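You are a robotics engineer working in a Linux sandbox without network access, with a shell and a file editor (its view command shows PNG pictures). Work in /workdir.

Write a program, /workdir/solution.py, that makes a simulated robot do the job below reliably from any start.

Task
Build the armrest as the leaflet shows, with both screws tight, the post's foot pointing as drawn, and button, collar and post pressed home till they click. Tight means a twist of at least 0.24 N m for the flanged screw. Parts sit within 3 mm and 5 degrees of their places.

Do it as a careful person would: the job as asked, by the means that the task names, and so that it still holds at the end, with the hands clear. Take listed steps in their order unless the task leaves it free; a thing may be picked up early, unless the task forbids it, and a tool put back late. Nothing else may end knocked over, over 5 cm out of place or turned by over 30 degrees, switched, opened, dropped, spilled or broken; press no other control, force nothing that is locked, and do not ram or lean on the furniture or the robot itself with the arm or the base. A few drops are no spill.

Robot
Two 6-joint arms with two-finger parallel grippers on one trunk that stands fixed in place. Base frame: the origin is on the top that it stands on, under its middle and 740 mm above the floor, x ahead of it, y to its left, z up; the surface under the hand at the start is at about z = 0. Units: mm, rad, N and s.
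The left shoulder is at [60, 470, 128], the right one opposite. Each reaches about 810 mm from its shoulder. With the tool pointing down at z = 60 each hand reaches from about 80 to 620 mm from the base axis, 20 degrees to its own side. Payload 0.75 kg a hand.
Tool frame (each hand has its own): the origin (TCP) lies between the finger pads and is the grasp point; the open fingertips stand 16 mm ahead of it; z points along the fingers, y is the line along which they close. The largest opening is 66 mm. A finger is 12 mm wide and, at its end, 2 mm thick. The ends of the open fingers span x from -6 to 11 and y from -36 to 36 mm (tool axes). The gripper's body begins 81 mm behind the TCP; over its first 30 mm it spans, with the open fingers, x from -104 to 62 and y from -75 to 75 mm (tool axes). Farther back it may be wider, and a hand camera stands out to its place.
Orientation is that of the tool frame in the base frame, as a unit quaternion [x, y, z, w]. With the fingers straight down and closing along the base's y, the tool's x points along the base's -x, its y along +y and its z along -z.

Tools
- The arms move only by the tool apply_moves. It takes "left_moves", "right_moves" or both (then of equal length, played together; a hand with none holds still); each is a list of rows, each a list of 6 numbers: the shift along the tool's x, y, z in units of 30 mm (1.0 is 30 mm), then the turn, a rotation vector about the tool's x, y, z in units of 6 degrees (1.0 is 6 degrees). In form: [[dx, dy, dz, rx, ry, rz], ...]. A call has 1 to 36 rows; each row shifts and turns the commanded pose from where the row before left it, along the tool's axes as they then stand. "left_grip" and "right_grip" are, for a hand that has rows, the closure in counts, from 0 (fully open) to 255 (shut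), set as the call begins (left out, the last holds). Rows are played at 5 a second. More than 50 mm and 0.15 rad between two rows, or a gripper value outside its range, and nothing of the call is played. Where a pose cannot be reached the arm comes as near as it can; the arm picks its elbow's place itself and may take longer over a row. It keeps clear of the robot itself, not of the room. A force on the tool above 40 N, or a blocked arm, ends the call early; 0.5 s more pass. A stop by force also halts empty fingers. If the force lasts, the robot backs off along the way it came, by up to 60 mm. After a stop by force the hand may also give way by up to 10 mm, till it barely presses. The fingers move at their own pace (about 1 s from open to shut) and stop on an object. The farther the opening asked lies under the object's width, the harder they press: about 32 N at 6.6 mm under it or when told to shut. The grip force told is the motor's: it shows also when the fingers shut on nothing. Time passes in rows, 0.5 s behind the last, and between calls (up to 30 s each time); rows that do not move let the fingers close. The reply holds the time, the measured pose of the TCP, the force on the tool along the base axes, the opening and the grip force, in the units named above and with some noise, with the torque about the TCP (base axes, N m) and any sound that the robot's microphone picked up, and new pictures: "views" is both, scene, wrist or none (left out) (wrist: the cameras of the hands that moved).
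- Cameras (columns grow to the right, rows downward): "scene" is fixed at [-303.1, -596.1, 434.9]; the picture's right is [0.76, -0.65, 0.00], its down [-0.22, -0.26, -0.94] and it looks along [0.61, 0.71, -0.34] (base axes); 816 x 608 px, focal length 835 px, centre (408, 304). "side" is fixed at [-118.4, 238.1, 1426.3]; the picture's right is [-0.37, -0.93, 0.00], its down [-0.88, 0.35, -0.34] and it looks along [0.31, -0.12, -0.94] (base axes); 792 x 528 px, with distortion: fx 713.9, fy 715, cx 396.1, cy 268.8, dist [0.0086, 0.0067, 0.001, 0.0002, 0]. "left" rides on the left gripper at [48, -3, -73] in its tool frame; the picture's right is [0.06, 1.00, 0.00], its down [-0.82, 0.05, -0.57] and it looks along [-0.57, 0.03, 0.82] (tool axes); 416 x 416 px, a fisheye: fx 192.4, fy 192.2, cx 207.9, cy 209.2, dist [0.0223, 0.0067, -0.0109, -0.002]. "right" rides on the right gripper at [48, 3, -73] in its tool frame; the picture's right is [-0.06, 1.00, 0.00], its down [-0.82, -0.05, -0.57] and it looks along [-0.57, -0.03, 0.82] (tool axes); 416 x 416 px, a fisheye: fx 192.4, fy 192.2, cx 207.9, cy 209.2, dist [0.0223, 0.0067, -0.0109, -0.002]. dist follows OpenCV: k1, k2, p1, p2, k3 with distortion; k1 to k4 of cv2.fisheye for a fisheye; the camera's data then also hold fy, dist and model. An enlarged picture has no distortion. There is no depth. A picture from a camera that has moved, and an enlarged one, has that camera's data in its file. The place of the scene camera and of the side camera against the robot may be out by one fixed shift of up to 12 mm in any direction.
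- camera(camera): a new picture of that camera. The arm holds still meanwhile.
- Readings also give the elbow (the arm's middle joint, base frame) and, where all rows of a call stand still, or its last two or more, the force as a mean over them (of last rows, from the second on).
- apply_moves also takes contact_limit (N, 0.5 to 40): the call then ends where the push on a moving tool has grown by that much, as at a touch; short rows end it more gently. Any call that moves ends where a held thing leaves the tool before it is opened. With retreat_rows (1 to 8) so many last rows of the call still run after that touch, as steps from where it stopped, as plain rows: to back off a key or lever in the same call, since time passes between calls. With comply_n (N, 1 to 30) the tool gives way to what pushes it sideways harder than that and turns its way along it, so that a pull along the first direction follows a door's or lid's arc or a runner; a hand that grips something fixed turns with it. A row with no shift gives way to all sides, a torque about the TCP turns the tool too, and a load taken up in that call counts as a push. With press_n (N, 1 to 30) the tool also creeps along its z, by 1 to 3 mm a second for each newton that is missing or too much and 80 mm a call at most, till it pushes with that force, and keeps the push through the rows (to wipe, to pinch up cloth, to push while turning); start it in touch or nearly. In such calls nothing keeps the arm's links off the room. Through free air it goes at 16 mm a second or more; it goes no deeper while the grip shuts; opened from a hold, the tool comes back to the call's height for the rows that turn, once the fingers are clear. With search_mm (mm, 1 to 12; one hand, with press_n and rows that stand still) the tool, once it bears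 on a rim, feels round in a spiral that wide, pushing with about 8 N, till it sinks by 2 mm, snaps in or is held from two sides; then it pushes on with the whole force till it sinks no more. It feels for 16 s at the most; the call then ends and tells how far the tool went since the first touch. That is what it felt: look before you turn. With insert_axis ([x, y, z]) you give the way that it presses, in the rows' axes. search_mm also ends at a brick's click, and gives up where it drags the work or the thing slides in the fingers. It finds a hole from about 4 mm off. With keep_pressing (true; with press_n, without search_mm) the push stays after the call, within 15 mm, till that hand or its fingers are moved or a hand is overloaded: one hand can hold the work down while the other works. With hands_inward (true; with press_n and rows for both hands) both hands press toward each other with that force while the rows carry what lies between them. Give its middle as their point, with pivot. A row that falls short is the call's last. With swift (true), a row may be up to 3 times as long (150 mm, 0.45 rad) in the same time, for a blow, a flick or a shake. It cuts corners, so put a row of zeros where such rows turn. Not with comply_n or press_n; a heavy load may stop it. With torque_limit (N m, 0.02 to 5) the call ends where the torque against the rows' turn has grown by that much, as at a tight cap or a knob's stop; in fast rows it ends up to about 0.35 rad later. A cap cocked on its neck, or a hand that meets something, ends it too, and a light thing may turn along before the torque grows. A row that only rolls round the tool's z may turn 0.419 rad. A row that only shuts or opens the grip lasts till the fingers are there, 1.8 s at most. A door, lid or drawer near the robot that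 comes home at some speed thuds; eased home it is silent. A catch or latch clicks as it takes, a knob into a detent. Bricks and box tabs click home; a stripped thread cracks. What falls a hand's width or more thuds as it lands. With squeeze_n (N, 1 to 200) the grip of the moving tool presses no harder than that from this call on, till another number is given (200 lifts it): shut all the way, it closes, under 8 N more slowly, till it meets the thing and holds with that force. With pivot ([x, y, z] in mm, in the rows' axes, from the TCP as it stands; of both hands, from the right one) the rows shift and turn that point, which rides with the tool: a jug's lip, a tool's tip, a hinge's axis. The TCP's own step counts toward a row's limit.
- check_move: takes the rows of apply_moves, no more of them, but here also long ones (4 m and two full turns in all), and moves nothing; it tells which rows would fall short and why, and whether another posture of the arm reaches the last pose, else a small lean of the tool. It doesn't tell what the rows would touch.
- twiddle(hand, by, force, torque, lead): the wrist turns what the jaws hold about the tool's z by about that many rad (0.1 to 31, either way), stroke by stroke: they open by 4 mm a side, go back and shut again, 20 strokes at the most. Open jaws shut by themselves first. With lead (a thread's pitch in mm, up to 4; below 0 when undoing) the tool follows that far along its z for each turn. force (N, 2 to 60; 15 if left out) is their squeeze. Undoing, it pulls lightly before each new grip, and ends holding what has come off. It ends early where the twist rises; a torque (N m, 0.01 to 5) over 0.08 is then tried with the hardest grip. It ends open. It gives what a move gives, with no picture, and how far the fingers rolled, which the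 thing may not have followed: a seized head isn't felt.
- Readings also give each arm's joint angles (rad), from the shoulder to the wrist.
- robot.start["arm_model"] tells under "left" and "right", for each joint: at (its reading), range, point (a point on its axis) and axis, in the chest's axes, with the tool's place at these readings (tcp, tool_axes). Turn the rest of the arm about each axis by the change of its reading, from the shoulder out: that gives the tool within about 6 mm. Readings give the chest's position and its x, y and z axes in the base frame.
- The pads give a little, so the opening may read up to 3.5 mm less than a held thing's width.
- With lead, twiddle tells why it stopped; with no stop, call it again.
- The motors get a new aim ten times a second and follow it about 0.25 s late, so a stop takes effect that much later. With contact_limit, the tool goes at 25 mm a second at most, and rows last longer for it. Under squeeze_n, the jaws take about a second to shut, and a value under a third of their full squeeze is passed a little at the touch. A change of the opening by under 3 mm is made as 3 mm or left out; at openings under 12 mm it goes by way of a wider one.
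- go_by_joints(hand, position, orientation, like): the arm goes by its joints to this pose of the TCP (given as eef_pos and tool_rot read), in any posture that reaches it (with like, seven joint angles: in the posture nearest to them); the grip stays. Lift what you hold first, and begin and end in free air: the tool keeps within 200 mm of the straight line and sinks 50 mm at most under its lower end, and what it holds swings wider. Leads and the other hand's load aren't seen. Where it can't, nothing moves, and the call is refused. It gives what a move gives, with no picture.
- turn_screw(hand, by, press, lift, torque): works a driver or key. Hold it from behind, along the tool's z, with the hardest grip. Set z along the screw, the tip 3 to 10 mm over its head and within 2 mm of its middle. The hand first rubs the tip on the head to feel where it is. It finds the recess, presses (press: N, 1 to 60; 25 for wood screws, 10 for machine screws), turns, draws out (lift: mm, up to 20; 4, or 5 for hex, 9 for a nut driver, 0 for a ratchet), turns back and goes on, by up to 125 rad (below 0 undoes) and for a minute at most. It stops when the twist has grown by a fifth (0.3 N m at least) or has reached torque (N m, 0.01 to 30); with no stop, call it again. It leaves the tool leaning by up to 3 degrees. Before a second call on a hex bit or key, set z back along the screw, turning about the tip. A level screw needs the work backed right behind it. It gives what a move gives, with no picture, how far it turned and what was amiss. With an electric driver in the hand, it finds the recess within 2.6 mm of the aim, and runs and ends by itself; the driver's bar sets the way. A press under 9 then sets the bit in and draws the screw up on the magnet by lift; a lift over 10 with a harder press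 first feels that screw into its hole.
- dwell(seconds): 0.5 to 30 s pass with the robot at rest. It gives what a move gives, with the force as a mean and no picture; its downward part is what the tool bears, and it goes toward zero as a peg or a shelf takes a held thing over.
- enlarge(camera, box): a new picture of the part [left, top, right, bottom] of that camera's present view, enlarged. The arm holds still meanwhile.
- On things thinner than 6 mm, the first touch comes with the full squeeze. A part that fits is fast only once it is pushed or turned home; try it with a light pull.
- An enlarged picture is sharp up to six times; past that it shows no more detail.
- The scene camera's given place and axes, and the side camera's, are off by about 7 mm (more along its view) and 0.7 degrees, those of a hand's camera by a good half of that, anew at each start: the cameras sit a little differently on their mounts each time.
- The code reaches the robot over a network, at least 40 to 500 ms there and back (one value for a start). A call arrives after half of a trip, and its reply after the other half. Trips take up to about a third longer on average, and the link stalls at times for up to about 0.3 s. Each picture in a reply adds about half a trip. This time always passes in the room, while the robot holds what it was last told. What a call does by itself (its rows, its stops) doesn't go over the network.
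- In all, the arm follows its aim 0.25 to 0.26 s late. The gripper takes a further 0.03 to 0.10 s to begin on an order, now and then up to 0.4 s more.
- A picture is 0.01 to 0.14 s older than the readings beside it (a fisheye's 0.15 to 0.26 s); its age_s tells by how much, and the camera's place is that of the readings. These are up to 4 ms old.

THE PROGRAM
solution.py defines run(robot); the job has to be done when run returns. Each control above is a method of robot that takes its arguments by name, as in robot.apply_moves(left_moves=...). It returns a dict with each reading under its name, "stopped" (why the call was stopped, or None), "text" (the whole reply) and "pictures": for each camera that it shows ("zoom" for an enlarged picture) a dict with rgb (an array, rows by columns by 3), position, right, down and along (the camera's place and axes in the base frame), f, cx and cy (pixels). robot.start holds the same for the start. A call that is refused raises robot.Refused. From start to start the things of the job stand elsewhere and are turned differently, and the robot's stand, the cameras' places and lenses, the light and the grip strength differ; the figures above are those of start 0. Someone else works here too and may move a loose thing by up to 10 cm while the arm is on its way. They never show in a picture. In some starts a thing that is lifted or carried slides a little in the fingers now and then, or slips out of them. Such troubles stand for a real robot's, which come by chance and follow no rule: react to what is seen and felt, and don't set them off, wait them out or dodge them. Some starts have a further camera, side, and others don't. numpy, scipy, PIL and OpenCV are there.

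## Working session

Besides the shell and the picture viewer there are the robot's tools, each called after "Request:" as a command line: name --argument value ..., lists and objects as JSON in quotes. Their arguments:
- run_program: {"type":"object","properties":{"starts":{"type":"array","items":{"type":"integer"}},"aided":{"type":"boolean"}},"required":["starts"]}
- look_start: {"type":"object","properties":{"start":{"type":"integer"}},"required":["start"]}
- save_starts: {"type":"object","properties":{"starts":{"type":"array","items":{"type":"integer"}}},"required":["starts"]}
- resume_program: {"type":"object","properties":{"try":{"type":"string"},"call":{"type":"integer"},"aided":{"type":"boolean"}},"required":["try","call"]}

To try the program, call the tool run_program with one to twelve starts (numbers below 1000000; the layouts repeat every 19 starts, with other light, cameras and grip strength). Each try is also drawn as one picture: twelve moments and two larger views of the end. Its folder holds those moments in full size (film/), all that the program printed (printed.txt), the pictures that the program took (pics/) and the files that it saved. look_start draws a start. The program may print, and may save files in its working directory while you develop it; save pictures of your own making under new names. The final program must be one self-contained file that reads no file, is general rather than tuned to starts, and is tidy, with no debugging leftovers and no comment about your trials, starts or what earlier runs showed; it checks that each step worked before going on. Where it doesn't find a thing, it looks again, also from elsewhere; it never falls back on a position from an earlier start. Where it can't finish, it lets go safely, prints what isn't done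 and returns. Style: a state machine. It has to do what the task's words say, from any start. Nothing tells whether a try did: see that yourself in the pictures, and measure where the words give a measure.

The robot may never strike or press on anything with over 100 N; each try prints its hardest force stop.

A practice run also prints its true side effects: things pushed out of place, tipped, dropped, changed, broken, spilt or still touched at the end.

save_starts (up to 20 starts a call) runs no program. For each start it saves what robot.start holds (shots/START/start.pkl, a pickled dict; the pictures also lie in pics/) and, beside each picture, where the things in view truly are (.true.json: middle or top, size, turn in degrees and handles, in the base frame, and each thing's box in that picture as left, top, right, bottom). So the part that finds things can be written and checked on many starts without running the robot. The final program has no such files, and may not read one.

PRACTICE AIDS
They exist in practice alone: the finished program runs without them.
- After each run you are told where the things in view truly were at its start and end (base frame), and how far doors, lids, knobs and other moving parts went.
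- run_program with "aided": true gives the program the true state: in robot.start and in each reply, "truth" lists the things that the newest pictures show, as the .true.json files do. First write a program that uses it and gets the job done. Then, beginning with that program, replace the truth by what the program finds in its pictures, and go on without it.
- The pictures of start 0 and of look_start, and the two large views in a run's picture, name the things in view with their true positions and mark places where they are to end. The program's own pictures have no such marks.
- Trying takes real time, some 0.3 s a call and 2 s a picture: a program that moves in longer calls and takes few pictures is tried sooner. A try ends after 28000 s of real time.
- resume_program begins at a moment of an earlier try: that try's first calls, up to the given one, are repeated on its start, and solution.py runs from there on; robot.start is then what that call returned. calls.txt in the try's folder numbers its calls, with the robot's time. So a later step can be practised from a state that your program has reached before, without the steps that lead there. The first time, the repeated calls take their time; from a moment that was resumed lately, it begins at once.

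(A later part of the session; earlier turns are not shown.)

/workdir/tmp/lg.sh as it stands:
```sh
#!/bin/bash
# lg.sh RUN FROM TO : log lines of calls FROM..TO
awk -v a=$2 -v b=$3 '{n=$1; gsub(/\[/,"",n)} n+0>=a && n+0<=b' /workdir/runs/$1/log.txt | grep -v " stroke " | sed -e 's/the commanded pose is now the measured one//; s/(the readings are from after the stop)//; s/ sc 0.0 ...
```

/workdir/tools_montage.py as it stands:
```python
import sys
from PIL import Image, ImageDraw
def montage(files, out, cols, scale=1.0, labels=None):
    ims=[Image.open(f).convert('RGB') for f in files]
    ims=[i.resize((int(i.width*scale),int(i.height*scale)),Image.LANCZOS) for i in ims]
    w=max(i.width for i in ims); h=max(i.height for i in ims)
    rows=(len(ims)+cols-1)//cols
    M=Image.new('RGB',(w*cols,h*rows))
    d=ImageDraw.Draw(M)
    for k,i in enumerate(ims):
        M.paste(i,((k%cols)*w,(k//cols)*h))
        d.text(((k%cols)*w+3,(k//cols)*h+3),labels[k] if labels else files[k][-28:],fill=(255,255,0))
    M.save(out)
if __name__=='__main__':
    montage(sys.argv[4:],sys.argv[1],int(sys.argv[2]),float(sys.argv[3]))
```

```bash
cd /workdir; tmp/lg.sh 050_start15 76 325 150 | grep -v "at grasp\|closed\| hold " | head -40; echo ....;  tmp/lg.sh 050_start15 870 1145 150| grep -v "at grasp\|closed\| hold " | head -50
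```

```text
86 152s put r post [-0.04 -1.36 -0.12] [0.00 -0.60 -0.30]
105 175s large  post sh 0.83 n 966 sc 1.57 moved  p [439.8 -421.6 22.8] tilt 89 ERR [-0.33 -0.07 0.77] yaw 1 tilt 88 z -4.0 #16
110 188s examine r [378.1 -423.8 10.0] 2.00  #17
114 194s examine r [702.7 -416.7 10.0] 2.00 col2:0.93 but2:0.90 col3:0.86 but0:0.84 ERR [554.3 -452.5 16.4] yaw -69 tilt 0 z 0.0 #18
118 200s examine r [702.7 -416.7 10.0] 2.00 col2:0.96 but0:0.85 but0:0.79 col2:0.76 ERR [549.8 -459.1 7.8] yaw -69 tilt 0 z 0.0 #19
123 212s examine l [321.7 103.4 10.0] 2.00 but2:0.67 but0:0.61 ERR [-72.5 198.4 20.8] yaw -161 tilt 0 z 0.0 #20
127 218s examine l [321.7 103.4 10.0] 2.00 spr1:0.92 scr1:0.78 spr0:0.75 scr0:0.73 ERR [0.12 0.13 -0.95] yaw -92 tilt 90 z -1.0 #21
132 228s examine r [349.3 -26.1 10.0] 1.50  #22
136 236s examine r [686.2 -460.1 10.0] 1.00 but0:0.93 but2:0.91 but1:0.75 col2:0.70 ERR [342.4 -310.2 -0.2] yaw -161 tilt 0 z 0.0 #23
140 241s examine r [686.2 -460.1 10.0] 1.00 but0:0.80 but2:0.74 but0:0.66 but1:0.63 ERR [342.4 -310.2 -0.2] yaw -161 tilt 0 z 0.0 #24
144 248s examine r [686.2 -460.1 10.0] 1.00 but2:0.89 but2:0.85 but0:0.80 but0:0.78 ERR [338.7 -321.3 1.4] yaw -161 tilt 0 z 0.0 #25
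149 259s examine l [425.9 186.5 10.0] 1.00 but0:0.74 but2:0.67 ERR [56.9 307.1 11.5] yaw -161 tilt 0 z 0.0 #26
153 265s examine l [425.9 186.5 10.0] 1.00 but0:0.54 but2:0.39 ERR [56.9 307.1 11.5] yaw -161 tilt 0 z 0.0 #27
157 272s examine l [273.2 75.7 10.0] 1.52  #28
161 278s examine l [396.3 190.5 10.0] 2.16 but2:0.68 but0:0.67 ERR [43.7 309.2 12.9] yaw -161 tilt 0 z 0.0 #29
165 283s examine l [396.3 190.5 10.0] 2.16 but0:0.52 but2:0.45 ERR [53.7 307.2 11.6] yaw -161 tilt 0 z 0.0 #30
169 291s examine l [350.8 115.5 10.0] 1.45 but2:0.89 ERR [7.1 261.0 14.7] yaw -161 tilt 0 z 0.0 #31
173 296s examine l [350.8 115.5 10.0] 1.45 spr1:0.91 scr1:0.73 but2:0.53 ERR [0.23 -0.33 -1.81] yaw -92 tilt 90 z -1.0 #32
195 325s examine l [479.4 242.1 10.0] 2.22  #33
200 336s examine r [452.5 -35.2 10.0] 2.48  #34
205 348s examine l [405.4 272.1 10.0] 2.00  #35
210 360s examine r [276.2 -42.3 10.0] 1.51  #36
214 367s examine r [324.0 -268.4 10.0] 1.00  #37
219 380s examine l [368.8 189.2 10.0] 1.00 but0:0.75 but2:0.66 ERR [34.8 304.9 -0.1] yaw -161 tilt 0 z 0.0 #38
223 385s examine l [368.8 189.2 10.0] 1.00 but0:0.61 but2:0.50 ERR [34.8 304.9 -0.1] yaw -161 tilt 0 z 0.0 #39
227 392s examine l [368.8 189.2 10.0] 1.00 but0:0.61 but2:0.42 ERR [34.8 304.9 -0.1] yaw -161 tilt 0 z 0.0 #40
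231 401s examine l [304.8 244.8 10.0] 1.09  #41
236 414s examine r [453.7 -175.0 10.0] 0.96 but1:0.90 but2:0.74 ERR [119.8 -59.1 12.6] yaw -161 tilt 0 z 0.0 #42
240 419s examine r [453.7 -175.0 10.0] 0.96 but1:0.71 but2:0.41 ERR [119.8 -59.1 12.6] yaw -161 tilt 0 z 0.0 #43
244 427s examine r [453.7 -175.0 10.0] 0.96 but1:0.66 but2:0.29 ERR [119.8 -59.1 12.6] yaw -161 tilt 0 z 0.0 #44
248 435s examine r [392.7 -87.7 10.0] 2.10 but2:0.77 ERR [33.0 44.4 13.3] yaw -161 tilt 0 z 0.0 #45
252 441s examine r [392.7 -87.7 10.0] 2.10 but2:0.55 ERR [33.0 44.4 13.3] yaw -161 tilt 0 z 0.0 #46
279 481s examine l [282.9 16.3 10.0] 1.45  #47
284 496s examine r [349.2 -264.4 10.0] 1.41  #48
289 509s examine l [685.0 517.3 10.0] 1.00  #49
294 522s examine r [458.5 -124.4 10.0] 0.80 but2:1.09 but0:0.95 but1:0.64 ERR [58.7 42.0 14.7] yaw -161 tilt 0 z 0.0 #50
298 528s examine r [458.5 -124.4 10.0] 0.80 but2:0.63 but0:0.60 but1:0.34 ERR [58.7 42.0 14.7] yaw -161 tilt 0 z 0.0 #51
302 535s examine r [458.5 -124.4 10.0] 0.80 but2:0.69 but0:0.58 but2:0.33 but1:0.27 ERR [58.7 42.0 14.7] yaw -161 tilt 0 z 0.0 #52
306 546s examine r [283.3 -10.7 10.0] 0.76  #53
310 556s examine r [487.7 -181.6 10.0] 0.75  #54
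....
874 1480s inspect l spring sh 0.65 n 61 sc 0.95 moved [1.1 0.1 1.2 -0.1 -0.4 2.5] p [323.9 102.6 5.3] tilt 91 ERR [1.22 0.27 0.34] yaw -92 tilt 90 z -
888 1499s put l spring [-0.09 -0.07 1.52] [-3.0 3.1 6.5]
902 1513s examine l [276.1 152.5 10.0] 2.00 spr1:0.88 ERR [-0.04 -0.74 -1.67] yaw -29 tilt 90 z -1.0 #126
906 1519s examine l [276.1 152.5 10.0] 2.00 spr1:0.98 spr1:0.96 spr0:0.86 ERR [-0.04 -0.74 -1.67] yaw -29 tilt 90 z -1.0 #127
910 1525s examine l [168.6 112.2 10.0] 1.00  #128
915 1535s examine r [351.6 -23.8 10.0] 1.03  #129
920 1545s examine l [353.1 113.9 10.0] 0.82 but2:1.00 ERR [6.6 259.6 14.7] yaw -161 tilt 0 z 0.0 #130
924 1551s examine l [353.1 113.9 10.0] 0.82 but2:0.64 ERR [6.6 259.6 14.7] yaw -161 tilt 0 z 0.0 #131
928 1558s examine l [353.1 113.9 10.0] 0.82 but2:0.44 ERR [6.6 259.6 14.7] yaw -161 tilt 0 z 0.0 #132
932 1564s examine l [274.0 88.2 10.0] 1.26  #133
936 1570s examine l [299.8 62.9 10.0] 1.03  #134
941 1580s examine r [274.6 -45.0 10.0] 0.91  #135
962 1606s examine l [401.6 174.9 10.0] 1.44 but2:0.78 but0:0.74 but1:0.68 ERR [41.7 296.1 14.4] yaw -161 tilt 0 z 0.0 #136
966 1612s examine l [401.6 174.9 10.0] 1.44 but2:0.51 but0:0.50 but1:0.45 ERR [41.7 296.1 14.4] yaw -161 tilt 0 z 0.0 #137
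970 1619s examine l [343.1 243.5 10.0] 1.89  #138
975 1630s examine r [454.1 -31.1 10.0] 1.65  #139
979 1638s examine r [312.2 -267.1 10.0] 1.00  #140
984 1649s examine l [364.1 207.7 10.0] 1.00 but2:0.94 ERR [36.9 298.3 14.9] yaw -161 tilt 0 z 0.0 #141
988 1655s examine l [364.1 207.7 10.0] 1.00 but2:0.81 ERR [36.9 298.3 14.9] yaw -161 tilt 0 z 0.0 #142
992 1662s examine l [364.1 207.7 10.0] 1.00 but2:0.72 but2:0.53 ERR [36.9 298.3 14.9] yaw -161 tilt 0 z 0.0 #143
996 1670s examine l [289.4 29.9 10.0] 1.08  #144
1000 1678s examine l [469.5 233.9 10.0] 0.87  #145
1004 1684s examine l [409.5 216.1 10.0] 1.13 but0:0.79 but2:0.66 ERR [46.4 312.2 11.8] yaw -161 tilt 0 z 0.0 #146
1008 1690s examine l [409.5 216.1 10.0] 1.13 but0:0.60 but2:0.55 ERR [46.4 312.2 11.8] yaw -161 tilt 0 z 0.0 #147
1012 1697s examine l [409.5 216.1 10.0] 1.13 but0:0.58 but2:0.53 but2:0.51 ERR [46.4 312.2 11.8] yaw -161 tilt 0 z 0.0 #148
1016 1705s examine l [452.7 114.8 10.0] 1.64  #149
1045 1751s examine r [285.5 -11.8 10.0] 1.56  #150
1049 1759s examine r [486.7 -187.8 10.0] 1.15  #151
1054 1773s examine l [315.2 243.3 10.0] 1.07  #152
1059 1786s examine r [452.1 -164.8 10.0] 1.03  #153
1063 1795s examine r [376.0 -425.3 10.0] 1.00  #154
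1067 1804s examine r [702.0 -413.6 10.0] 1.00 col2:0.87 but0:0.86 but2:0.78 col3:0.77 ERR [554.0 -453.2 11.5] yaw -69 tilt 0 z 0.0 #155
1071 1810s examine r [702.0 -413.6 10.0] 1.00 col2:1.00 col3:0.77 but0:0.76 col2:0.76 ERR [549.0 -458.2 8.0] yaw -69 tilt 0 z 0.0 #156
1076 1824s examine l [684.5 516.6 10.0] 1.00  #157
1081 1837s examine r [684.7 -458.5 10.0] 1.00 but2:0.94 but0:0.93 col3:0.83 spr1:0.82 ERR [338.7 -320.1 2.1] yaw -161 tilt 0 z 0.0 #158
1085 1842s examine r [684.7 -458.5 10.0] 1.00 spr1:0.86 but0:0.80 but2:0.77 spr1:0.71 ERR [436.7 -560.9 1.0] yaw -29 tilt 90 z -1.0 #159
1089 1849s examine r [684.7 -458.5 10.0] 1.00 but2:0.91 but0:0.86 spr1:0.84 but2:0.80 ERR [338.7 -320.1 2.1] yaw -161 tilt 0 z 0.0 #160
1093 1859s examine r [699.3 -437.5 10.0] 1.00 col3:1.66 col2:1.65 but2:0.91 but0:0.81 ERR [547.3 -461.3 23.5] yaw -69 tilt 0 z 0.0 #161
1097 1865s examine r [699.3 -437.5 10.0] 1.00 col2:1.19 col3:1.11 but0:0.79 but2:0.70 ERR [553.2 -450.4 10.3] yaw -69 tilt 0 z 0.0 #162
1101 1873s examine r [699.3 -437.5 10.0] 1.00 col2:1.31 col3:1.26 col2:1.25 col3:1.18 ERR [553.6 -449.5 7.1] yaw -69 tilt 0 z 0.0 #163
1114 1892s examine l [276.2 151.8 10.0] 2.00 spr0:0.92 spr1:0.89 ERR [2.0 5.7 7.1] yaw -29 tilt 90 z -1.0 #164
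1118 1897s examine l [276.2 151.8 10.0] 2.00 spr1:1.04 spr1:1.03 spr0:0.85 spr0:0.84 ERR [-0.51 0.62 -0.83] yaw -29 tilt 90 z -1.0 #165
1118 1897s pick r spring 11 34.18 16.77 25
1123 1907s inspect r spring sh 0.67 n 83 sc 1.42 moved [2.1 1.7 0.1 -5.9 3.3 -2.4] p [277.6 153.9 4.2] tilt 93 ERR [1.6 2.3 -0.8] yaw -29 tilt 90 z -1
1129 1916s leave r 59.90 7.88 19
1134 1924s refit r sleeve sh 0.86 n 304 moved [-0.30 1.04 -0.06 -0.00 0.00 0.44] p [401.0 40.3 92.1] tilt 0 ERR [-0.25 0.48 0.05] yaw -90 tilt 0 z 42.
1137 1928s refit r sleeve sh 0.78 n 73 moved [-0.13 -0.28 -0.02 0.01 0.01 0.78] p [400.9 40.0 92.0] tilt 0 ERR [-0.37 0.20 0.04] yaw -90 tilt 0 z 42.0
1138 1929s lowered r 7.22 [-5.9 -5.9 6.1] [0.3 0.3 -2.8]
1140 1933s rubbed r 0.24 [-1.40 -0.20 1.80] [-0.4 0.8 -9.8]
1145 1937s confirm r spring sh 0.82 n 56 moved [0.3 -0.3 0.4 2.5 0.2 0.0] p [401.9 -13.4 64.5] tilt 2 ERR [0.02 -0.17 0.54] yaw 110 tilt 0 z 51.0 #171
```

```bash
cd /workdir; tmp/lg.sh 050_start15 1173 1280 170
```

```text
1176 1981s inspect r collar sh 1.00 n 364 sc 1.74 moved [1.03 0.60 -0.91 0.43 -0.19 -0.10] p [160.4 67.9 7.2] tilt 0 ERR [0.97 0.47 -1.77] yaw -69 tilt 0 z 0.0 #180
1184 1991s at grasp r [0.03 0.46 0.04] [-0.6 -3.0 1.2]
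1186 1993s closed r 37.20 33.00 38.40
1187 1995s leave r 29.91 2.05 46
1192 2000s refit r sleeve sh 1.00 n 219 moved [1.10 0.39 -0.11 0.02 0.00 -0.19] p [402.4 39.8 91.8] tilt 0 ERR [1.16 -0.02 -0.17] yaw -90 tilt 0 z 42.0 #181
1192 2000s hold r collar sh 0.91 n 290 moved [-0.1 1.0 0.6 2.2 0.2 0.3] p [402.8 37.1 177.4] tilt 2 ERR [-0.49 0.36 -0.58] yaw -90 tilt 1 z 169.0 #182
1195 2004s refit r sleeve sh 1.00 n 132 moved [0.15 0.06 -0.15 0.01 0.00 0.01] p [402.6 39.8 91.7] tilt 0 ERR [1.31 0.04 -0.32] yaw -90 tilt 0 z 42.0 #183
1195 2004s hold r collar sh 0.91 n 283 moved [0.2 0.0 -0.1 -2.1 -0.7 -0.2] p [402.0 39.2 152.4] tilt 2 ERR [0.74 0.38 -0.57] yaw -90 tilt 2 z 143.0 #184
1200 2010s lowered r 6.39 [-5.7 -4.2 6.2] [-0.40 1.63 -1.61]
1201 2013s rubbed r 3.98 [-2.0 -1.4 8.5] [-0.7 2.2 -4.0]
1202 2014s slid r 3.49 [0.0 0.3 9.3]
1203 2015s pushed r 10 [401.9 43.0 133.2] [0.9 0.9 11.9] 37.20
1204 2016s pushed r 14 [402.0 43.2 133.2] [-3.3 -3.7 8.6] 37.20
1205 2017s pushed r 18 [401.9 43.2 133.1] [0.0 1.7 11.2] 37.20
1206 2018s pushed r 22 [401.8 43.4 132.9] [-1.9 -0.6 12.2] 37.20
1207 2018s pushed r 26 [401.8 43.3 132.6] [3.8 6.9 21.3] 37.20
1208 2019s pushed r 30 [401.7 43.1 132.2] [5.8 4.9 29.2] 37.20
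1209 2020s pushed r 34 [401.8 42.9 132.1] [-6.8 -5.7 19.6] 37.20
1210 2021s pushed r 34 [401.8 42.7 131.1] [-0.8 0.4 27.4] 37.20
1211 2022s pushed r 34 [401.6 42.4 131.0] [1.1 1.1 30.8] 37.20
1212 2023s pushed r 34 [401.7 42.4 130.9] [2.9 1.7 33.6] 37.20
1213 2024s pushed r 34 [401.7 42.4 131.0] [-5.4 -5.1 29.2] 37.20
1219 2029s confirm r collar sh 0.64 n 221 moved [-0.8 1.6 4.6 -6.1 0.4 0.6] p [401.7 41.4 143.3] tilt 6 ERR [-0.58 -1.35 -0.69] yaw -89 tilt 14 z 128.0 #185
1219 2029s refit r collar sh 0.40 n 144 moved [-0.76 1.99 0.03 -0.00 0.00 0.46] p [401.7 41.9 138.7] tilt 0 ERR [-0.6 -0.9 -5.3] yaw -89 tilt 14 z 128.0 #186
1224 2039s refit l collar sh 0.48 n 213 moved [-1.0 2.2 0.0 -0.0 -0.0 -1.0] p [401.5 42.1 138.7] tilt 0 ERR [-0.8 -0.7 -5.3] yaw -89 tilt 14 z 128.0 #187
1227 2044s pushed l 10 [402.0 39.7 153.4] [-1.5 3.4 10.6] 30.00
1228 2045s pushed l 14 [401.9 39.7 153.3] [0.2 -1.7 12.1] 30.00
1229 2046s pushed l 18 [401.9 39.7 153.0] [4.8 -3.9 16.2] 30.00
1230 2047s pushed l 22 [402.0 39.8 152.8] [-4.3 3.3 14.7] 30.00
1231 2048s pushed l 26 [401.8 39.8 152.6] [1.4 -0.9 18.8] 30.00
1232 2048s pushed l 30 [401.6 40.0 152.5] [1.4 -2.1 23.0] 30.00
1233 2049s pushed l 34 [401.5 40.2 152.1] [5.0 -7.1 30.1] 30.00
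1234 2050s pushed l 36 [401.6 40.1 151.7] [2.1 -1.2 33.1] 30.00
1235 2051s pushed l 36 [401.7 40.1 151.8] [-1.3 -0.2 32.4] 30.00
1236 2052s pushed l 36 [401.6 40.1 151.7] [4.9 -4.7 36.4] 30.00
1237 2053s pushed l 36 [401.6 40.2 151.5] [0.5 -1.0 37.6] 30.00
1238 2054s pushed l 36 [401.7 40.2 151.6] [-0.4 -0.2 35.4] 30.00
1240 TROUBLE COLLAR Trouble: the collar did not click home ['run', 'do_collar', 'mount']
1246 2060s refit l collar sh 0.47 n 210 moved [-0.80 1.06 -0.03 -0.00 0.01 0.32] p [401.7 40.9 138.6] tilt 0 ERR [0.4 -1.9 -5.4] yaw -89 tilt 14 z 128.0 #188
1249 2066s pushed l 10 [402.2 39.4 153.5] [-2.1 4.0 12.0] 30.00
1250 2067s pushed l 14 [402.1 39.4 153.5] [1.2 0.1 11.4] 30.00
1251 2068s pushed l 18 [402.3 39.3 153.2] [-3.2 1.8 11.1] 30.00
1252 2068s pushed l 22 [402.2 39.4 152.9] [2.5 -1.8 17.8] 30.00
1253 2069s pushed l 26 [402.1 39.6 152.8] [-2.9 1.4 17.1] 30.00
1254 2070s pushed l 30 [401.9 39.6 152.6] [2.5 -2.4 23.4] 30.00
1255 2071s pushed l 34 [401.6 39.9 152.6] [2.2 -1.5 27.3] 30.00
  [1256 apply_moves] stopped in row 1 (left hand): the force on the tool passed its limit at 40 N ;  None
1256 TROUBLE COLLAR Stopped: the left hand was stopped: stopped in row 1 (left hand): the force on the tool passed its limit at 40 N ;  ['run', 'do_collar', 'mount', 'pre
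1264 2078s refit l collar sh 0.46 n 206 moved [-1.14 1.62 0.01 -0.01 0.01 0.06] p [401.3 41.5 138.7] tilt 0 ERR [0.0 -2.3 -5.3] yaw -90 tilt 14 z 128.0 #189
1267 2084s pushed l 10 [403.0 39.1 153.6] [-4.5 5.9 9.8] 30.00
1268 2084s pushed l 14 [402.7 39.2 153.5] [-0.9 0.7 10.9] 29.70
1269 2085s pushed l 18 [402.6 39.4 153.1] [6.2 -6.8 19.7] 29.70
1270 2086s pushed l 22 [402.6 39.3 153.1] [-2.2 0.3 16.3] 29.70
1271 2087s pushed l 26 [402.5 39.3 152.9] [2.1 -2.5 19.9] 29.70
1272 2088s pushed l 30 [402.7 39.3 152.9] [4.7 -4.2 23.1] 29.70
1273 2089s pushed l 34 [403.0 40.0 152.2] [-2.1 2.7 28.4] 30.00
1274 2090s pushed l 36 [402.8 40.1 152.2] [1.6 -3.8 30.2] 30.00
1275 2090s pushed l 36 [402.7 40.2 152.0] [-0.8 1.3 31.5] 30.00
1276 2091s pushed l 36 [402.7 40.1 151.9] [-0.9 2.3 31.3] 30.00
1277 2092s pushed l 36 [402.7 40.2 151.8] [6.1 -6.5 38.9] 30.00
  [1278 apply_moves] stopped in row 1 (left hand): the force on the tool passed its limit at 40 N ;  None
1278 TROUBLE COLLAR Stopped: the left hand was stopped: stopped in row 1 (left hand): the force on the tool passed its limit at 40 N ;  ['run', 'do_collar', 'mount', 'pre
```

```bash
cd /workdir; cat > tmp/t80.py <<'E'
import glob,re,sys
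rows={}
for d in sorted(sum([glob.glob(f'/workdir/runs/{r}_start*') for r in sys.argv[1:]],[])):
    kind=None;cur=None
    for l in open(d+'/log.txt'):
        w=l.split()
        if len(w)<4: continue
        if w[2]=='pick': kind=w[4]
        if w[2]=='leave': cur=[d.split('/')[-1][:3]+'_'+d.split('start')[1],w[3],'lean %.0f'%float(w[4])]; rows.setdefault(kind,[]).append(cur)
        if w[2] in('lowered','rubbed') and cur is not None:
            off=re.findall(r'\[([^\]]*)\]',l)[1].split()
            cur.append('%s%.1f(%.1f,%.1f)'%(w[2][0].upper(),float(w[4]),float(off[0]),float(off[1])))
        if w[2]=='slid' and cur is not None: cur.append('s%.1f'%float(w[4]))
        if w[2]=='pushed' and cur is not None: cur.append('p')
        if 'snap' in l and cur is not None: cur.append('SNAP')
        if 'TROUBLE' in l and cur is not None: cur.append('TROUBLE'); cur=None
        if w[2]=='confirm' and cur is not None: cur.append('ok'); cur=None
for k,v in rows.items():
    print(k)
    for r in v: print('  ',' '.join(r).replace('p p','pp').replace('p p','pp')[:170])
E
python tmp/t80.py 049 050
```

```text
plate
   049_0 l lean 0 L0.1(-0.5,0.4) ok
   049_2 l lean 10 L0.3(-0.2,0.8) ok
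   049_6 l lean 20 L0.4(-0.8,0.9) ok
   050_1 l lean 10 L0.0(-0.8,0.3) ok
   050_10 l lean 10 L-0.5(0.2,-0.1) ok
   050_12 l lean 20 L0.5(-0.6,0.3) ok
   050_13 l lean 20 L0.2(-0.8,1.0) ok
   050_15 l lean 10 L0.1(-1.1,1.2) ok
   050_16 l lean 0 L-0.2(-1.1,1.1) ok
   050_3 l lean 10 L-0.1(-0.6,0.1) ok
   050_4 l lean 0 L-0.3(-0.4,-0.6) ok
   050_5 l lean 20 L-0.6(0.2,0.6) ok
   050_6 l lean 20 L-2.5(-0.7,1.9) ok
   050_7 l lean 20 L0.1(-0.8,0.3) ok
   050_9 l lean 0 L0.1(-0.8,0.9) ok
sleeve
   049_0 l lean 0 L10.0(0.6,-2.2) R9.9(1.2,-3.2) L7.9(-0.2,-2.1) R7.6(-0.2,-1.8) L8.9(0.4,-3.1) R8.4(1.3,-3.3) L10.1(0.2,-4.0) R9.8(0.3,-3.8) L1.3(-0.7,0.4) ok
   049_2 l lean 20 L7.3(-0.6,-0.1) R5.8(-1.0,1.0) L1.2(0.7,-0.1) s1.2 ok
   049_6 l lean 20 L0.8(-0.4,-0.2) ok
   050_1 l lean 10 L0.1(-0.6,0.2) ok
   050_10 l lean 20 L7.2(-0.7,-0.9) R0.6(-0.4,-1.2) ok
   050_15 l lean 10 L0.4(0.0,-0.8) ok
   050_16 l lean 10 L0.2(-0.3,0.6) ok
   050_3 l lean 10 L2.6(0.3,0.5) s2.6 ok
   050_4 l lean 10 L0.4(-0.1,0.6) ok
   050_5 l lean 20 L8.5(0.9,0.2) R1.7(0.6,0.3) s1.8 ok
   050_6 l lean 20 L0.8(0.3,-0.3) ok
   050_7 l lean 20 TROUBLE
   050_7 l lean 20 L1.5(-0.2,0.6) s1.5 ok
   050_9 l lean 0 L8.4(1.9,-1.0) R8.1(2.1,-1.1) L0.2(0.3,-0.0) ok
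screw
   049_0 r lean 0 L0.2(-0.6,0.2) ok
   049_0 l lean 10 L0.2(-0.0,0.3) ok
   049_2 r lean 0 L-1.0(-0.5,-0.6) ok
   049_2 l lean 10 L-1.3(0.0,-0.1) ok
   049_6 r lean 0 L-1.7(1.2,0.0) ok
   049_6 r lean 40 L0.4(0.7,-0.5) ok
   050_1 r lean 0 L-1.0(0.2,0.1) ok
   050_1 l lean 60 L0.3(0.8,1.1) ok
   050_15 r lean 0 L-1.6(-0.0,0.4) ok
   050_15 l lean 20 L-0.8(0.3,-0.1) ok
   050_16 r lean 20 L0.1(0.0,-0.4) ok
   050_16 l lean 10 L0.1(-0.5,0.3) ok
   050_3 r lean 0 L3.5(1.5,1.9) R3.5(1.7,2.3) L-0.5(-0.3,-0.3) ok
   050_3 l lean 0 L-0.1(-0.3,-0.1) ok
   050_4 r lean 0 L-0.6(0.2,-0.7) ok
   050_4 l lean 0 L-0.8(-0.8,1.1) ok
   050_5 r lean 0 L-1.3(-0.9,0.6) ok
   050_5 l lean 30 L-1.1(-0.6,-0.8) ok
   050_6 r lean 0 L0.0(0.0,-0.6) ok
   050_6 r lean 40 L-0.9(-0.4,-1.3) ok
   050_7 r lean 0 L0.2(0.6,0.3) ok
   050_7 l lean 0 L0.3(-0.3,-0.2) ok
   050_9 r lean 30 L3.5(0.7,-0.9) R3.4(3.0,1.7) L-0.3(-0.9,0.5) ok
   050_9 l lean 0 L0.1(0.6,-0.7) ok
spring
   049_0 r lean 20 L-1.0(-0.9,-0.7) ok
   049_2 r lean 10 L-0.6(-0.4,1.1) ok
   049_6 r lean 10 L2.5(0.8,-0.4) s8.8 ok
   050_1 r lean 10 L0.2(-0.5,0.8) ok
   050_15 r lean 60 L7.2(0.3,0.3) R0.2(-0.4,0.8) ok
   050_16 r lean 10 L-1.3(-0.6,-1.1) ok
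   050_16 r lean 10 L-3.3(-1.1,-1.5) ok
   050_3 r lean 10 L-1.4(-0.0,0.8) ok
   050_4 r lean 20 L0.2(-0.7,-1.9) ok
   050_5 r lean 10 L0.3(-0.6,0.6) ok
   050_6 r lean 10 L8.7(2.2,-1.2) R8.8(3.3,-0.2) L-0.1(-0.7,0.8) ok
   050_7 r lean 10 L8.6(0.7,1.1) R-0.8(0.7,0.2) ok
   050_9 l lean 10 L-2.9(0.2,-0.1) ok
button
   049_0 r lean 10 L1.1(-0.3,-1.0) s1.0 SNAP p ok
   049_2 r lean 10 L0.6(-0.5,0.0) pp SNAP p ok
   049_6 r lean 10 L0.8(0.5,0.6) p SNAP p ok
   050_1 r lean 20 L6.8(0.4,-0.3) SNAP R-0.3(0.3,-0.4) ok
   050_15 r lean 10 L0.8(-0.4,0.0) pp SNAP p ok
   050_16 r lean 10 L-0.1(-0.3,-0.0) pppppppppp ok
   050_3 r lean 10 L0.5(-0.1,-0.1) p SNAP p ok
   050_5 r lean 10 L0.5(-0.2,0.5) p SNAP p ok
   050_6 r lean 10 L0.3(-0.6,-0.4) pp SNAP p ok
   050_7 r lean 10 L1.1(0.1,0.4) s1.1 p SNAP p ok
   050_9 r lean 20 L7.9(-0.3,1.4) R7.5(1.7,4.1) L6.6(-0.3,0.0) R0.6(0.1,-0.3) p SNAP p ok
collar
   049_0 r lean 20 L-1.4(0.2,0.1) s0.7 ppppp SNAP p ok
   049_2 r lean 20 L-2.0(0.1,-0.2) s-0.6 ppppp SNAP p ok
   049_6 r lean 30 L7.5(0.8,1.2) R6.9(2.3,2.0) L7.5(0.6,-1.1) R7.2(1.6,-0.9) L6.8(0.1,1.8) R6.4(0.5,2.4) L7.4(1.0,-1.0) R6.7(2.1,0.6) L-0.8(-0.7,0.2) s2.1 ppppp SNAP p ok
   050_1 r lean 30 TROUBLE
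   050_1 r lean 30 L7.6(2.6,0.7) R6.9(3.4,2.0) L-0.5(0.2,0.5) s2.5 pppp SNAP p ok
   050_15 r lean 30 L6.4(-0.4,1.6) R4.0(-0.7,2.2) s3.5 ppppppppppp ok
   050_3 r lean 30 L-0.5(-0.0,-0.2) s-0.2 pppp SNAP p ok
   050_5 r lean 20 L-0.1(-0.1,-0.7) s1.9 ppppp SNAP p ok
   050_6 r lean 30 L-0.5(0.7,-0.3) s-0.4 ppppp SNAP p ok
   050_7 r lean 20 L-0.8(0.2,-0.4) s0.8 pppppp SNAP p ok
   050_9 l lean 20 L-0.4(0.4,-0.6) s1.1 ppppp SNAP p ok
post
   049_0 r lean 82 L0.4(1.0,1.5) s76.8 s63.7 s51.8 s42.0 s34.7 s24.7 s6.4 pppp SNAP p ok
   049_2 r lean 73 L0.0(0.2,0.7) s77.2 s63.8 s51.4 s42.0 s33.6 s20.9 s7.3 pppp SNAP p ok
   050_1 r lean 73 TROUBLE
   050_1 r lean 73 TROUBLE
   050_1 r lean 73 TROUBLE
   050_1 r lean 73 TROUBLE
   050_1 r lean 62 TROUBLE
   050_1 r lean 62 TROUBLE
   050_1 r lean 62 TROUBLE
   050_1 r lean 62 TROUBLE
   050_3 r lean 73 L-1.9(-0.1,-0.0) s77.2 s65.1 s53.3 s41.1 s28.9 s16.0 s3.0 ppppp SNAP p ok
   050_5 r lean 73 L-0.1(0.1,0.5) s78.4 s65.1 s52.9 s45.5 s38.0 s29.9 s14.8 pppp SNAP p ok
   050_6 r lean 73 L-1.5(0.4,0.0) s74.4 s65.9 s52.0 s40.4 s31.3 s17.2 s11.0 ppp SNAP p ok
   050_7 r lean 73 L0.0(-0.5,1.5) s78.4 s69.0 s64.7 s57.6 s47.9 s33.9 s17.7 ppp SNAP p ok
   050_9 r lean 73 L-0.2(0.0,-0.8) s74.8 s63.4 s50.1 s40.0 s25.2 s12.6 s2.4 pppp SNAP p ok
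```

```bash
cd /workdir; python tools_montage.py tmp/m.jpg 2 0.75 runs/050_start15/n007_examine.jpg runs/050_start15/n127_examine.jpg runs/050_start15/n184_hold.jpg runs/050_start15/n185_confirm.jpg
```

```text
(no output)
```

View /workdir/tmp/m.jpg

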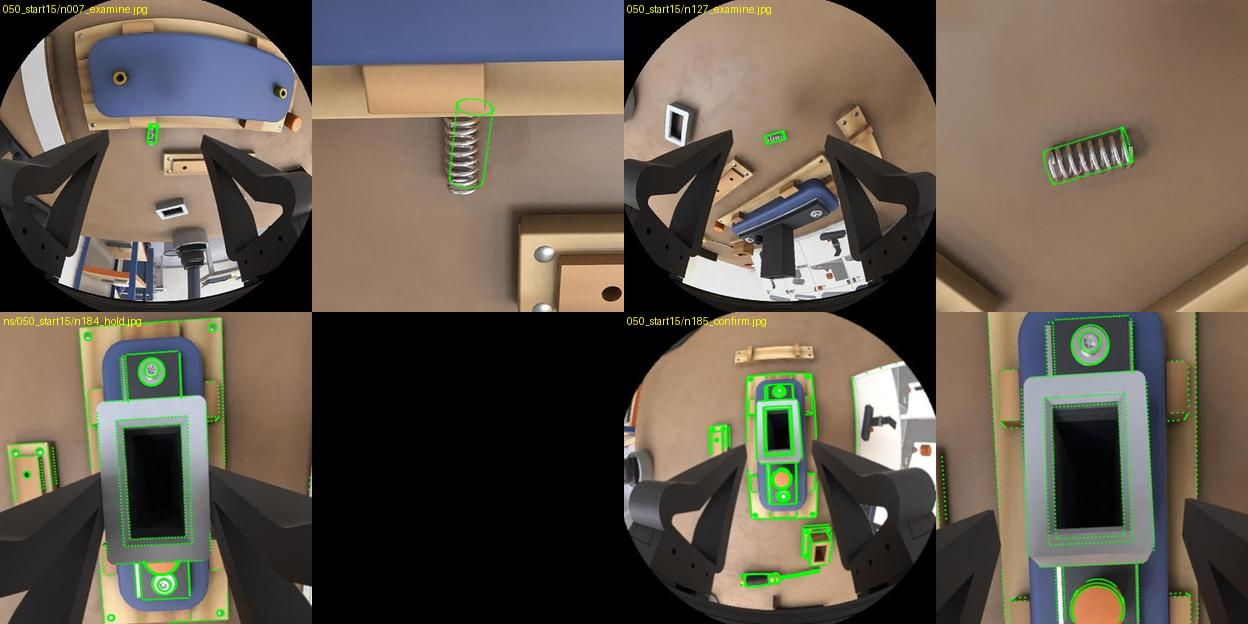

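```bash
cd /workdir; tmp/lg.sh 050_start6 395 760 165 | grep -v " turn r\|refit" | head -75
```

```text
412 620s large  screwdriver sh 0.88 n 1282 sc 1.65 moved  p [369.9 -334.5 13.2] tilt 88 ERR [-2.6 -0.5 -1.8] yaw -1 tilt 0 z 0.0 #54
412 620s large  post sh 0.89 n 1073 sc 1.65 moved  p [155.8 -178.3 21.4] tilt 88 ERR [0.31 -0.98 -0.60] yaw 89 tilt 88 z -4.0 #55
412 620s pick r screwdriver 33.20 18.50 0.79 47
416 630s inspect r screwdriver sh 0.82 n 692 sc 1.76 moved [0.91 0.86 -1.21 0.01 -0.18 0.20] p [370.8 -333.6 13.5] tilt 89 ERR [-1.69 0.32 -1.49] yaw -1 tilt 0 z 0.0
418 634s at grasp r [-0.40 0.04 -0.18] [0.2 1.2 2.3]
420 636s closed r 32.00 32.40 33.20
421 637s turns r 55 -50 4.38
  [422 apply_moves] stopped in row 4 (right hand): the held thing left the tool;  None
422 TROUBLE TIGHTEN Stopped: the right hand was stopped: stopped in row 4 (right hand): the held thing left the tool;  ['run', 'do_tighten', 'tighten', 'travel', 'dr
434 650s large  screwdriver sh 0.93 n 874 sc 1.71 moved  p [366.0 -338.9 12.9] tilt 89 ERR [-2.5 0.1 -2.1] yaw -1 tilt 0 z 0.0 #57
434 650s pick r screwdriver 33.20 18.50 0.80 47
438 656s inspect r screwdriver sh 0.84 n 696 sc 1.77 moved [0.67 0.60 -1.52 0.05 -0.07 0.56] p [366.6 -338.3 13.2] tilt 89 ERR [-1.87 0.70 -1.80] yaw -1 tilt 0 z 0.0
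440 660s at grasp r [0.18 -0.03 0.20] [0.4 1.0 4.2]
442 662s closed r 32.00 32.10 33.20
443 664s turns r 55 -50 4.32
449 671s hold r screwdriver sh 0.62 n 271 moved [-1.0 -0.2 3.5 2.0 1.3 -0.1] p [390.6 -111.4 180.5] tilt 2 ERR [-1.4 3.4 5.5] yaw -113 tilt 89 z 72.0 #60
452 675s hold r screwdriver sh 0.67 n 110 moved [0.60 -0.79 1.57 0.23 -0.12 0.03] p [392.5 -109.5 165.3] tilt 1 ERR [-0.5 2.4 7.3] yaw -57 tilt 88 z 55.0 #62
460 682s felt r -9.33 [-5.5 -1.2 6.2]
469 694s turns r 55 -50 4.58
475 699s hold r screwdriver sh 0.70 n 237 moved [-1.40 0.53 -0.09 0.91 1.40 0.04] p [391.2 59.6 182.1] tilt 3 ERR [-2.8 4.5 1.1] yaw -104 tilt 90 z 79.0 #64
478 703s hold r screwdriver sh 0.58 n 76 moved [0.49 -0.78 -0.03 0.38 -0.06 0.01] p [390.2 55.7 170.1] tilt 3 ERR [-2.7 3.6 0.1] yaw 0 tilt 89 z 67.0 #66
488 712s felt r -1.24 [-4.5 -5.4 6.2]
501 730s hold r screwdriver sh 0.77 n 81 moved [-1.0 4.5 -0.4 3.4 1.3 0.9] p [389.6 61.8 166.5] tilt 5 ERR [-2.4 3.6 -1.5] yaw 62 tilt 92 z 65.0 #68
508 737s felt r 0.20 [2.1 1.5 6.1]
520 753s hold r screwdriver sh 0.63 n 51 moved [-1.1 5.1 -0.9 5.3 1.8 1.1] p [388.1 61.2 165.7] tilt 8 ERR [-0.8 3.0 -3.3] yaw 73 tilt 94 z 65.0 #70
520 TROUBLE TIGHTEN Trouble: the screwdriver has swung in the fingers ['run', 'do_tighten', 'tighten', 'sight_tip']
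526 762s hold r screwdriver sh 0.80 n 264 moved [-1.60 -1.14 -1.01 -0.32 -0.67 -0.39] p [371.3 -336.5 34.1] tilt 76 ERR [0.8 -0.5 -3.9] yaw -2 tilt 11 z 3.0 #71
528 766s put r screwdriver [0.0 2.1 0.6] [-1.0 1.0 5.5]
538 777s large  screwdriver sh 0.93 n 874 sc 1.71 moved  p [366.9 -331.6 12.9] tilt 89 ERR [-2.5 -0.6 -2.1] yaw -1 tilt 0 z 0.0 #72
538 777s pick r screwdriver 33.20 18.50 0.79 47
542 783s inspect r screwdriver sh 0.82 n 690 sc 1.75 moved [0.90 0.66 -1.43 0.05 -0.18 0.58] p [367.8 -331.0 13.3] tilt 89 ERR [-1.63 0.02 -1.71] yaw -1 tilt 0 z 0.0
545 788s at grasp r [0.16 -0.23 -0.44] [0.6 1.8 3.6]
547 789s closed r 32.00 32.30 33.20
548 791s turns r 55 -50 2.81
554 799s hold r screwdriver sh 0.76 n 297 moved [-0.2 0.4 3.2 1.5 1.0 0.2] p [392.1 56.8 183.7] tilt 2 ERR [-1.9 2.6 5.7] yaw -39 tilt 89 z 76.0 #75
557 802s hold r screwdriver sh 0.64 n 103 moved [0.82 -0.43 -0.40 -0.02 -0.13 -0.01] p [392.0 57.2 166.1] tilt 2 ERR [-1.0 3.0 5.1] yaw -27 tilt 88 z 58.0 #77
561 806s felt r -6.38 [4.1 1.5 6.2]
573 822s hold r screwdriver sh 0.68 n 83 moved [-2.2 2.1 -0.1 1.6 1.1 -0.3] p [388.2 61.6 165.7] tilt 4 ERR [-1.7 4.4 -1.3] yaw 62 tilt 91 z 65.0 #79
581 831s felt r -0.89 [0.5 -2.0 6.9]
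593 848s hold r screwdriver sh 0.66 n 109 moved [-1.6 5.6 -0.4 3.8 0.8 -0.1] p [388.2 64.2 165.4] tilt 6 ERR [-1.8 5.0 -2.6] yaw 82 tilt 93 z 66.0 #81
603 858s felt r 2.06 [2.3 0.5 6.3]
615 874s hold r screwdriver sh 0.63 n 80 moved [-1.7 6.1 -0.7 4.5 2.2 2.0] p [387.7 62.2 161.1] tilt 8 ERR [-1.3 7.0 -2.9] yaw 70 tilt 93 z 61.0 #83
615 TROUBLE TIGHTEN Trouble: the screwdriver has swung in the fingers ['run', 'do_tighten', 'tighten', 'sight_tip']
622 886s hold r screwdriver sh 0.83 n 303 moved [1.70 -1.62 -0.18 -0.19 -0.26 -0.29] p [370.9 -337.2 28.2] tilt 76 ERR [1.4 -0.3 -4.8] yaw -2 tilt 15 z -4.0 #84
624 890s put r screwdriver [-2.5 0.5 0.4] [0.8 1.0 2.1]
634 901s large  screwdriver sh 0.93 n 872 sc 1.72 moved  p [363.6 -329.9 13.3] tilt 89 ERR [-2.9 -0.9 -1.7] yaw -1 tilt 0 z 0.0 #85
634 901s pick r screwdriver 33.20 18.50 0.78 47
638 906s inspect r screwdriver sh 0.81 n 684 sc 1.75 moved [0.79 0.84 -1.47 0.05 -0.17 0.58] p [364.4 -329.1 13.2] tilt 89 ERR [-2.1 -0.1 -1.8] yaw -1 tilt 0 z 0.0 #
640 910s at grasp r [0.45 -0.09 -0.01] [-0.4 0.9 4.7]
642 912s closed r 32.00 31.60 33.20
643 914s turns r 55 -50 2.63
649 922s hold r screwdriver sh 0.69 n 304 moved [-0.42 1.24 -0.24 1.84 1.12 0.35] p [391.5 57.8 188.0] tilt 3 ERR [-1.5 3.6 2.0] yaw 8 tilt 90 z 83.0 #88
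652 926s hold r screwdriver sh 0.68 n 98 moved [0.60 -0.02 -0.05 -0.32 -0.14 -0.08] p [391.3 58.0 167.5] tilt 3 ERR [-0.7 3.8 1.5] yaw -7 tilt 88 z 62.0 #90
658 932s felt r -3.87 [-6.9 -7.2 6.5]
671 949s hold r screwdriver sh 0.66 n 101 moved [-1.9 3.3 -0.3 2.5 0.9 -0.5] p [388.4 61.8 163.9] tilt 5 ERR [-1.5 4.6 -2.1] yaw 51 tilt 91 z 64.0 #92
677 956s felt r 1.18 [1.3 -1.5 6.7]
689 972s hold r screwdriver sh 0.65 n 97 moved [-1.6 3.3 -0.2 2.0 1.0 0.1] p [387.4 60.2 164.8] tilt 5 ERR [-1.5 4.0 -2.2] yaw 50 tilt 92 z 64.0 #94
699 983s felt r 0.72 [0.3 0.3 8.0]
713 1002s hold r screwdriver sh 0.69 n 103 moved [-1.7 5.7 -0.4 3.5 0.6 -0.4] p [387.9 64.3 164.5] tilt 6 ERR [-2.0 5.1 -2.5] yaw 66 tilt 92 z 64.0 #96
713 TROUBLE TIGHTEN Trouble: the screwdriver has swung in the fingers ['run', 'do_tighten', 'tighten', 'sight_tip']
720 1013s hold r screwdriver sh 0.80 n 299 moved [-1.82 -0.48 1.02 -0.13 0.52 -0.63] p [367.9 -333.6 31.7] tilt 78 ERR [0.5 -0.6 -4.3] yaw -1 tilt 11 z 3.0 #97
722 1017s put r screwdriver [-0.21 1.04 1.27] [0.5 -1.9 5.1]
732 1028s large  screwdriver sh 0.92 n 864 sc 1.71 moved  p [366.8 -330.5 13.3] tilt 89 ERR [-2.7 -0.6 -1.7] yaw -2 tilt 0 z 0.0 #98
732 1028s pick r screwdriver 33.20 18.50 0.77 47
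736 1033s inspect r screwdriver sh 0.82 n 693 sc 1.76 moved [0.70 0.88 -1.39 0.05 -0.17 0.59] p [367.5 -329.7 13.3] tilt 89 ERR [-1.97 0.32 -1.67] yaw -2 tilt 0 z 0.
738 1037s at grasp r [-0.22 -0.08 0.31] [0.6 0.9 3.3]
740 1039s closed r 32.00 32.40 33.20
741 1041s turns r 55 -50 2.65
747 1049s hold r screwdriver sh 0.74 n 327 moved [-0.56 -0.05 0.37 1.02 1.28 0.18] p [394.7 58.9 185.5] tilt 2 ERR [-1.3 2.7 2.5] yaw -31 tilt 89 z 80.0 #101
750 1052s hold r screwdriver sh 0.61 n 86 moved [-0.73 1.16 1.01 -0.13 0.18 0.02] p [390.3 59.7 167.7] tilt 2 ERR [-1.6 3.5 3.7] yaw -9 tilt 89 z 61.0 #103
752 1055s felt r -5.80 [-6.2 -6.3 7.6]
```

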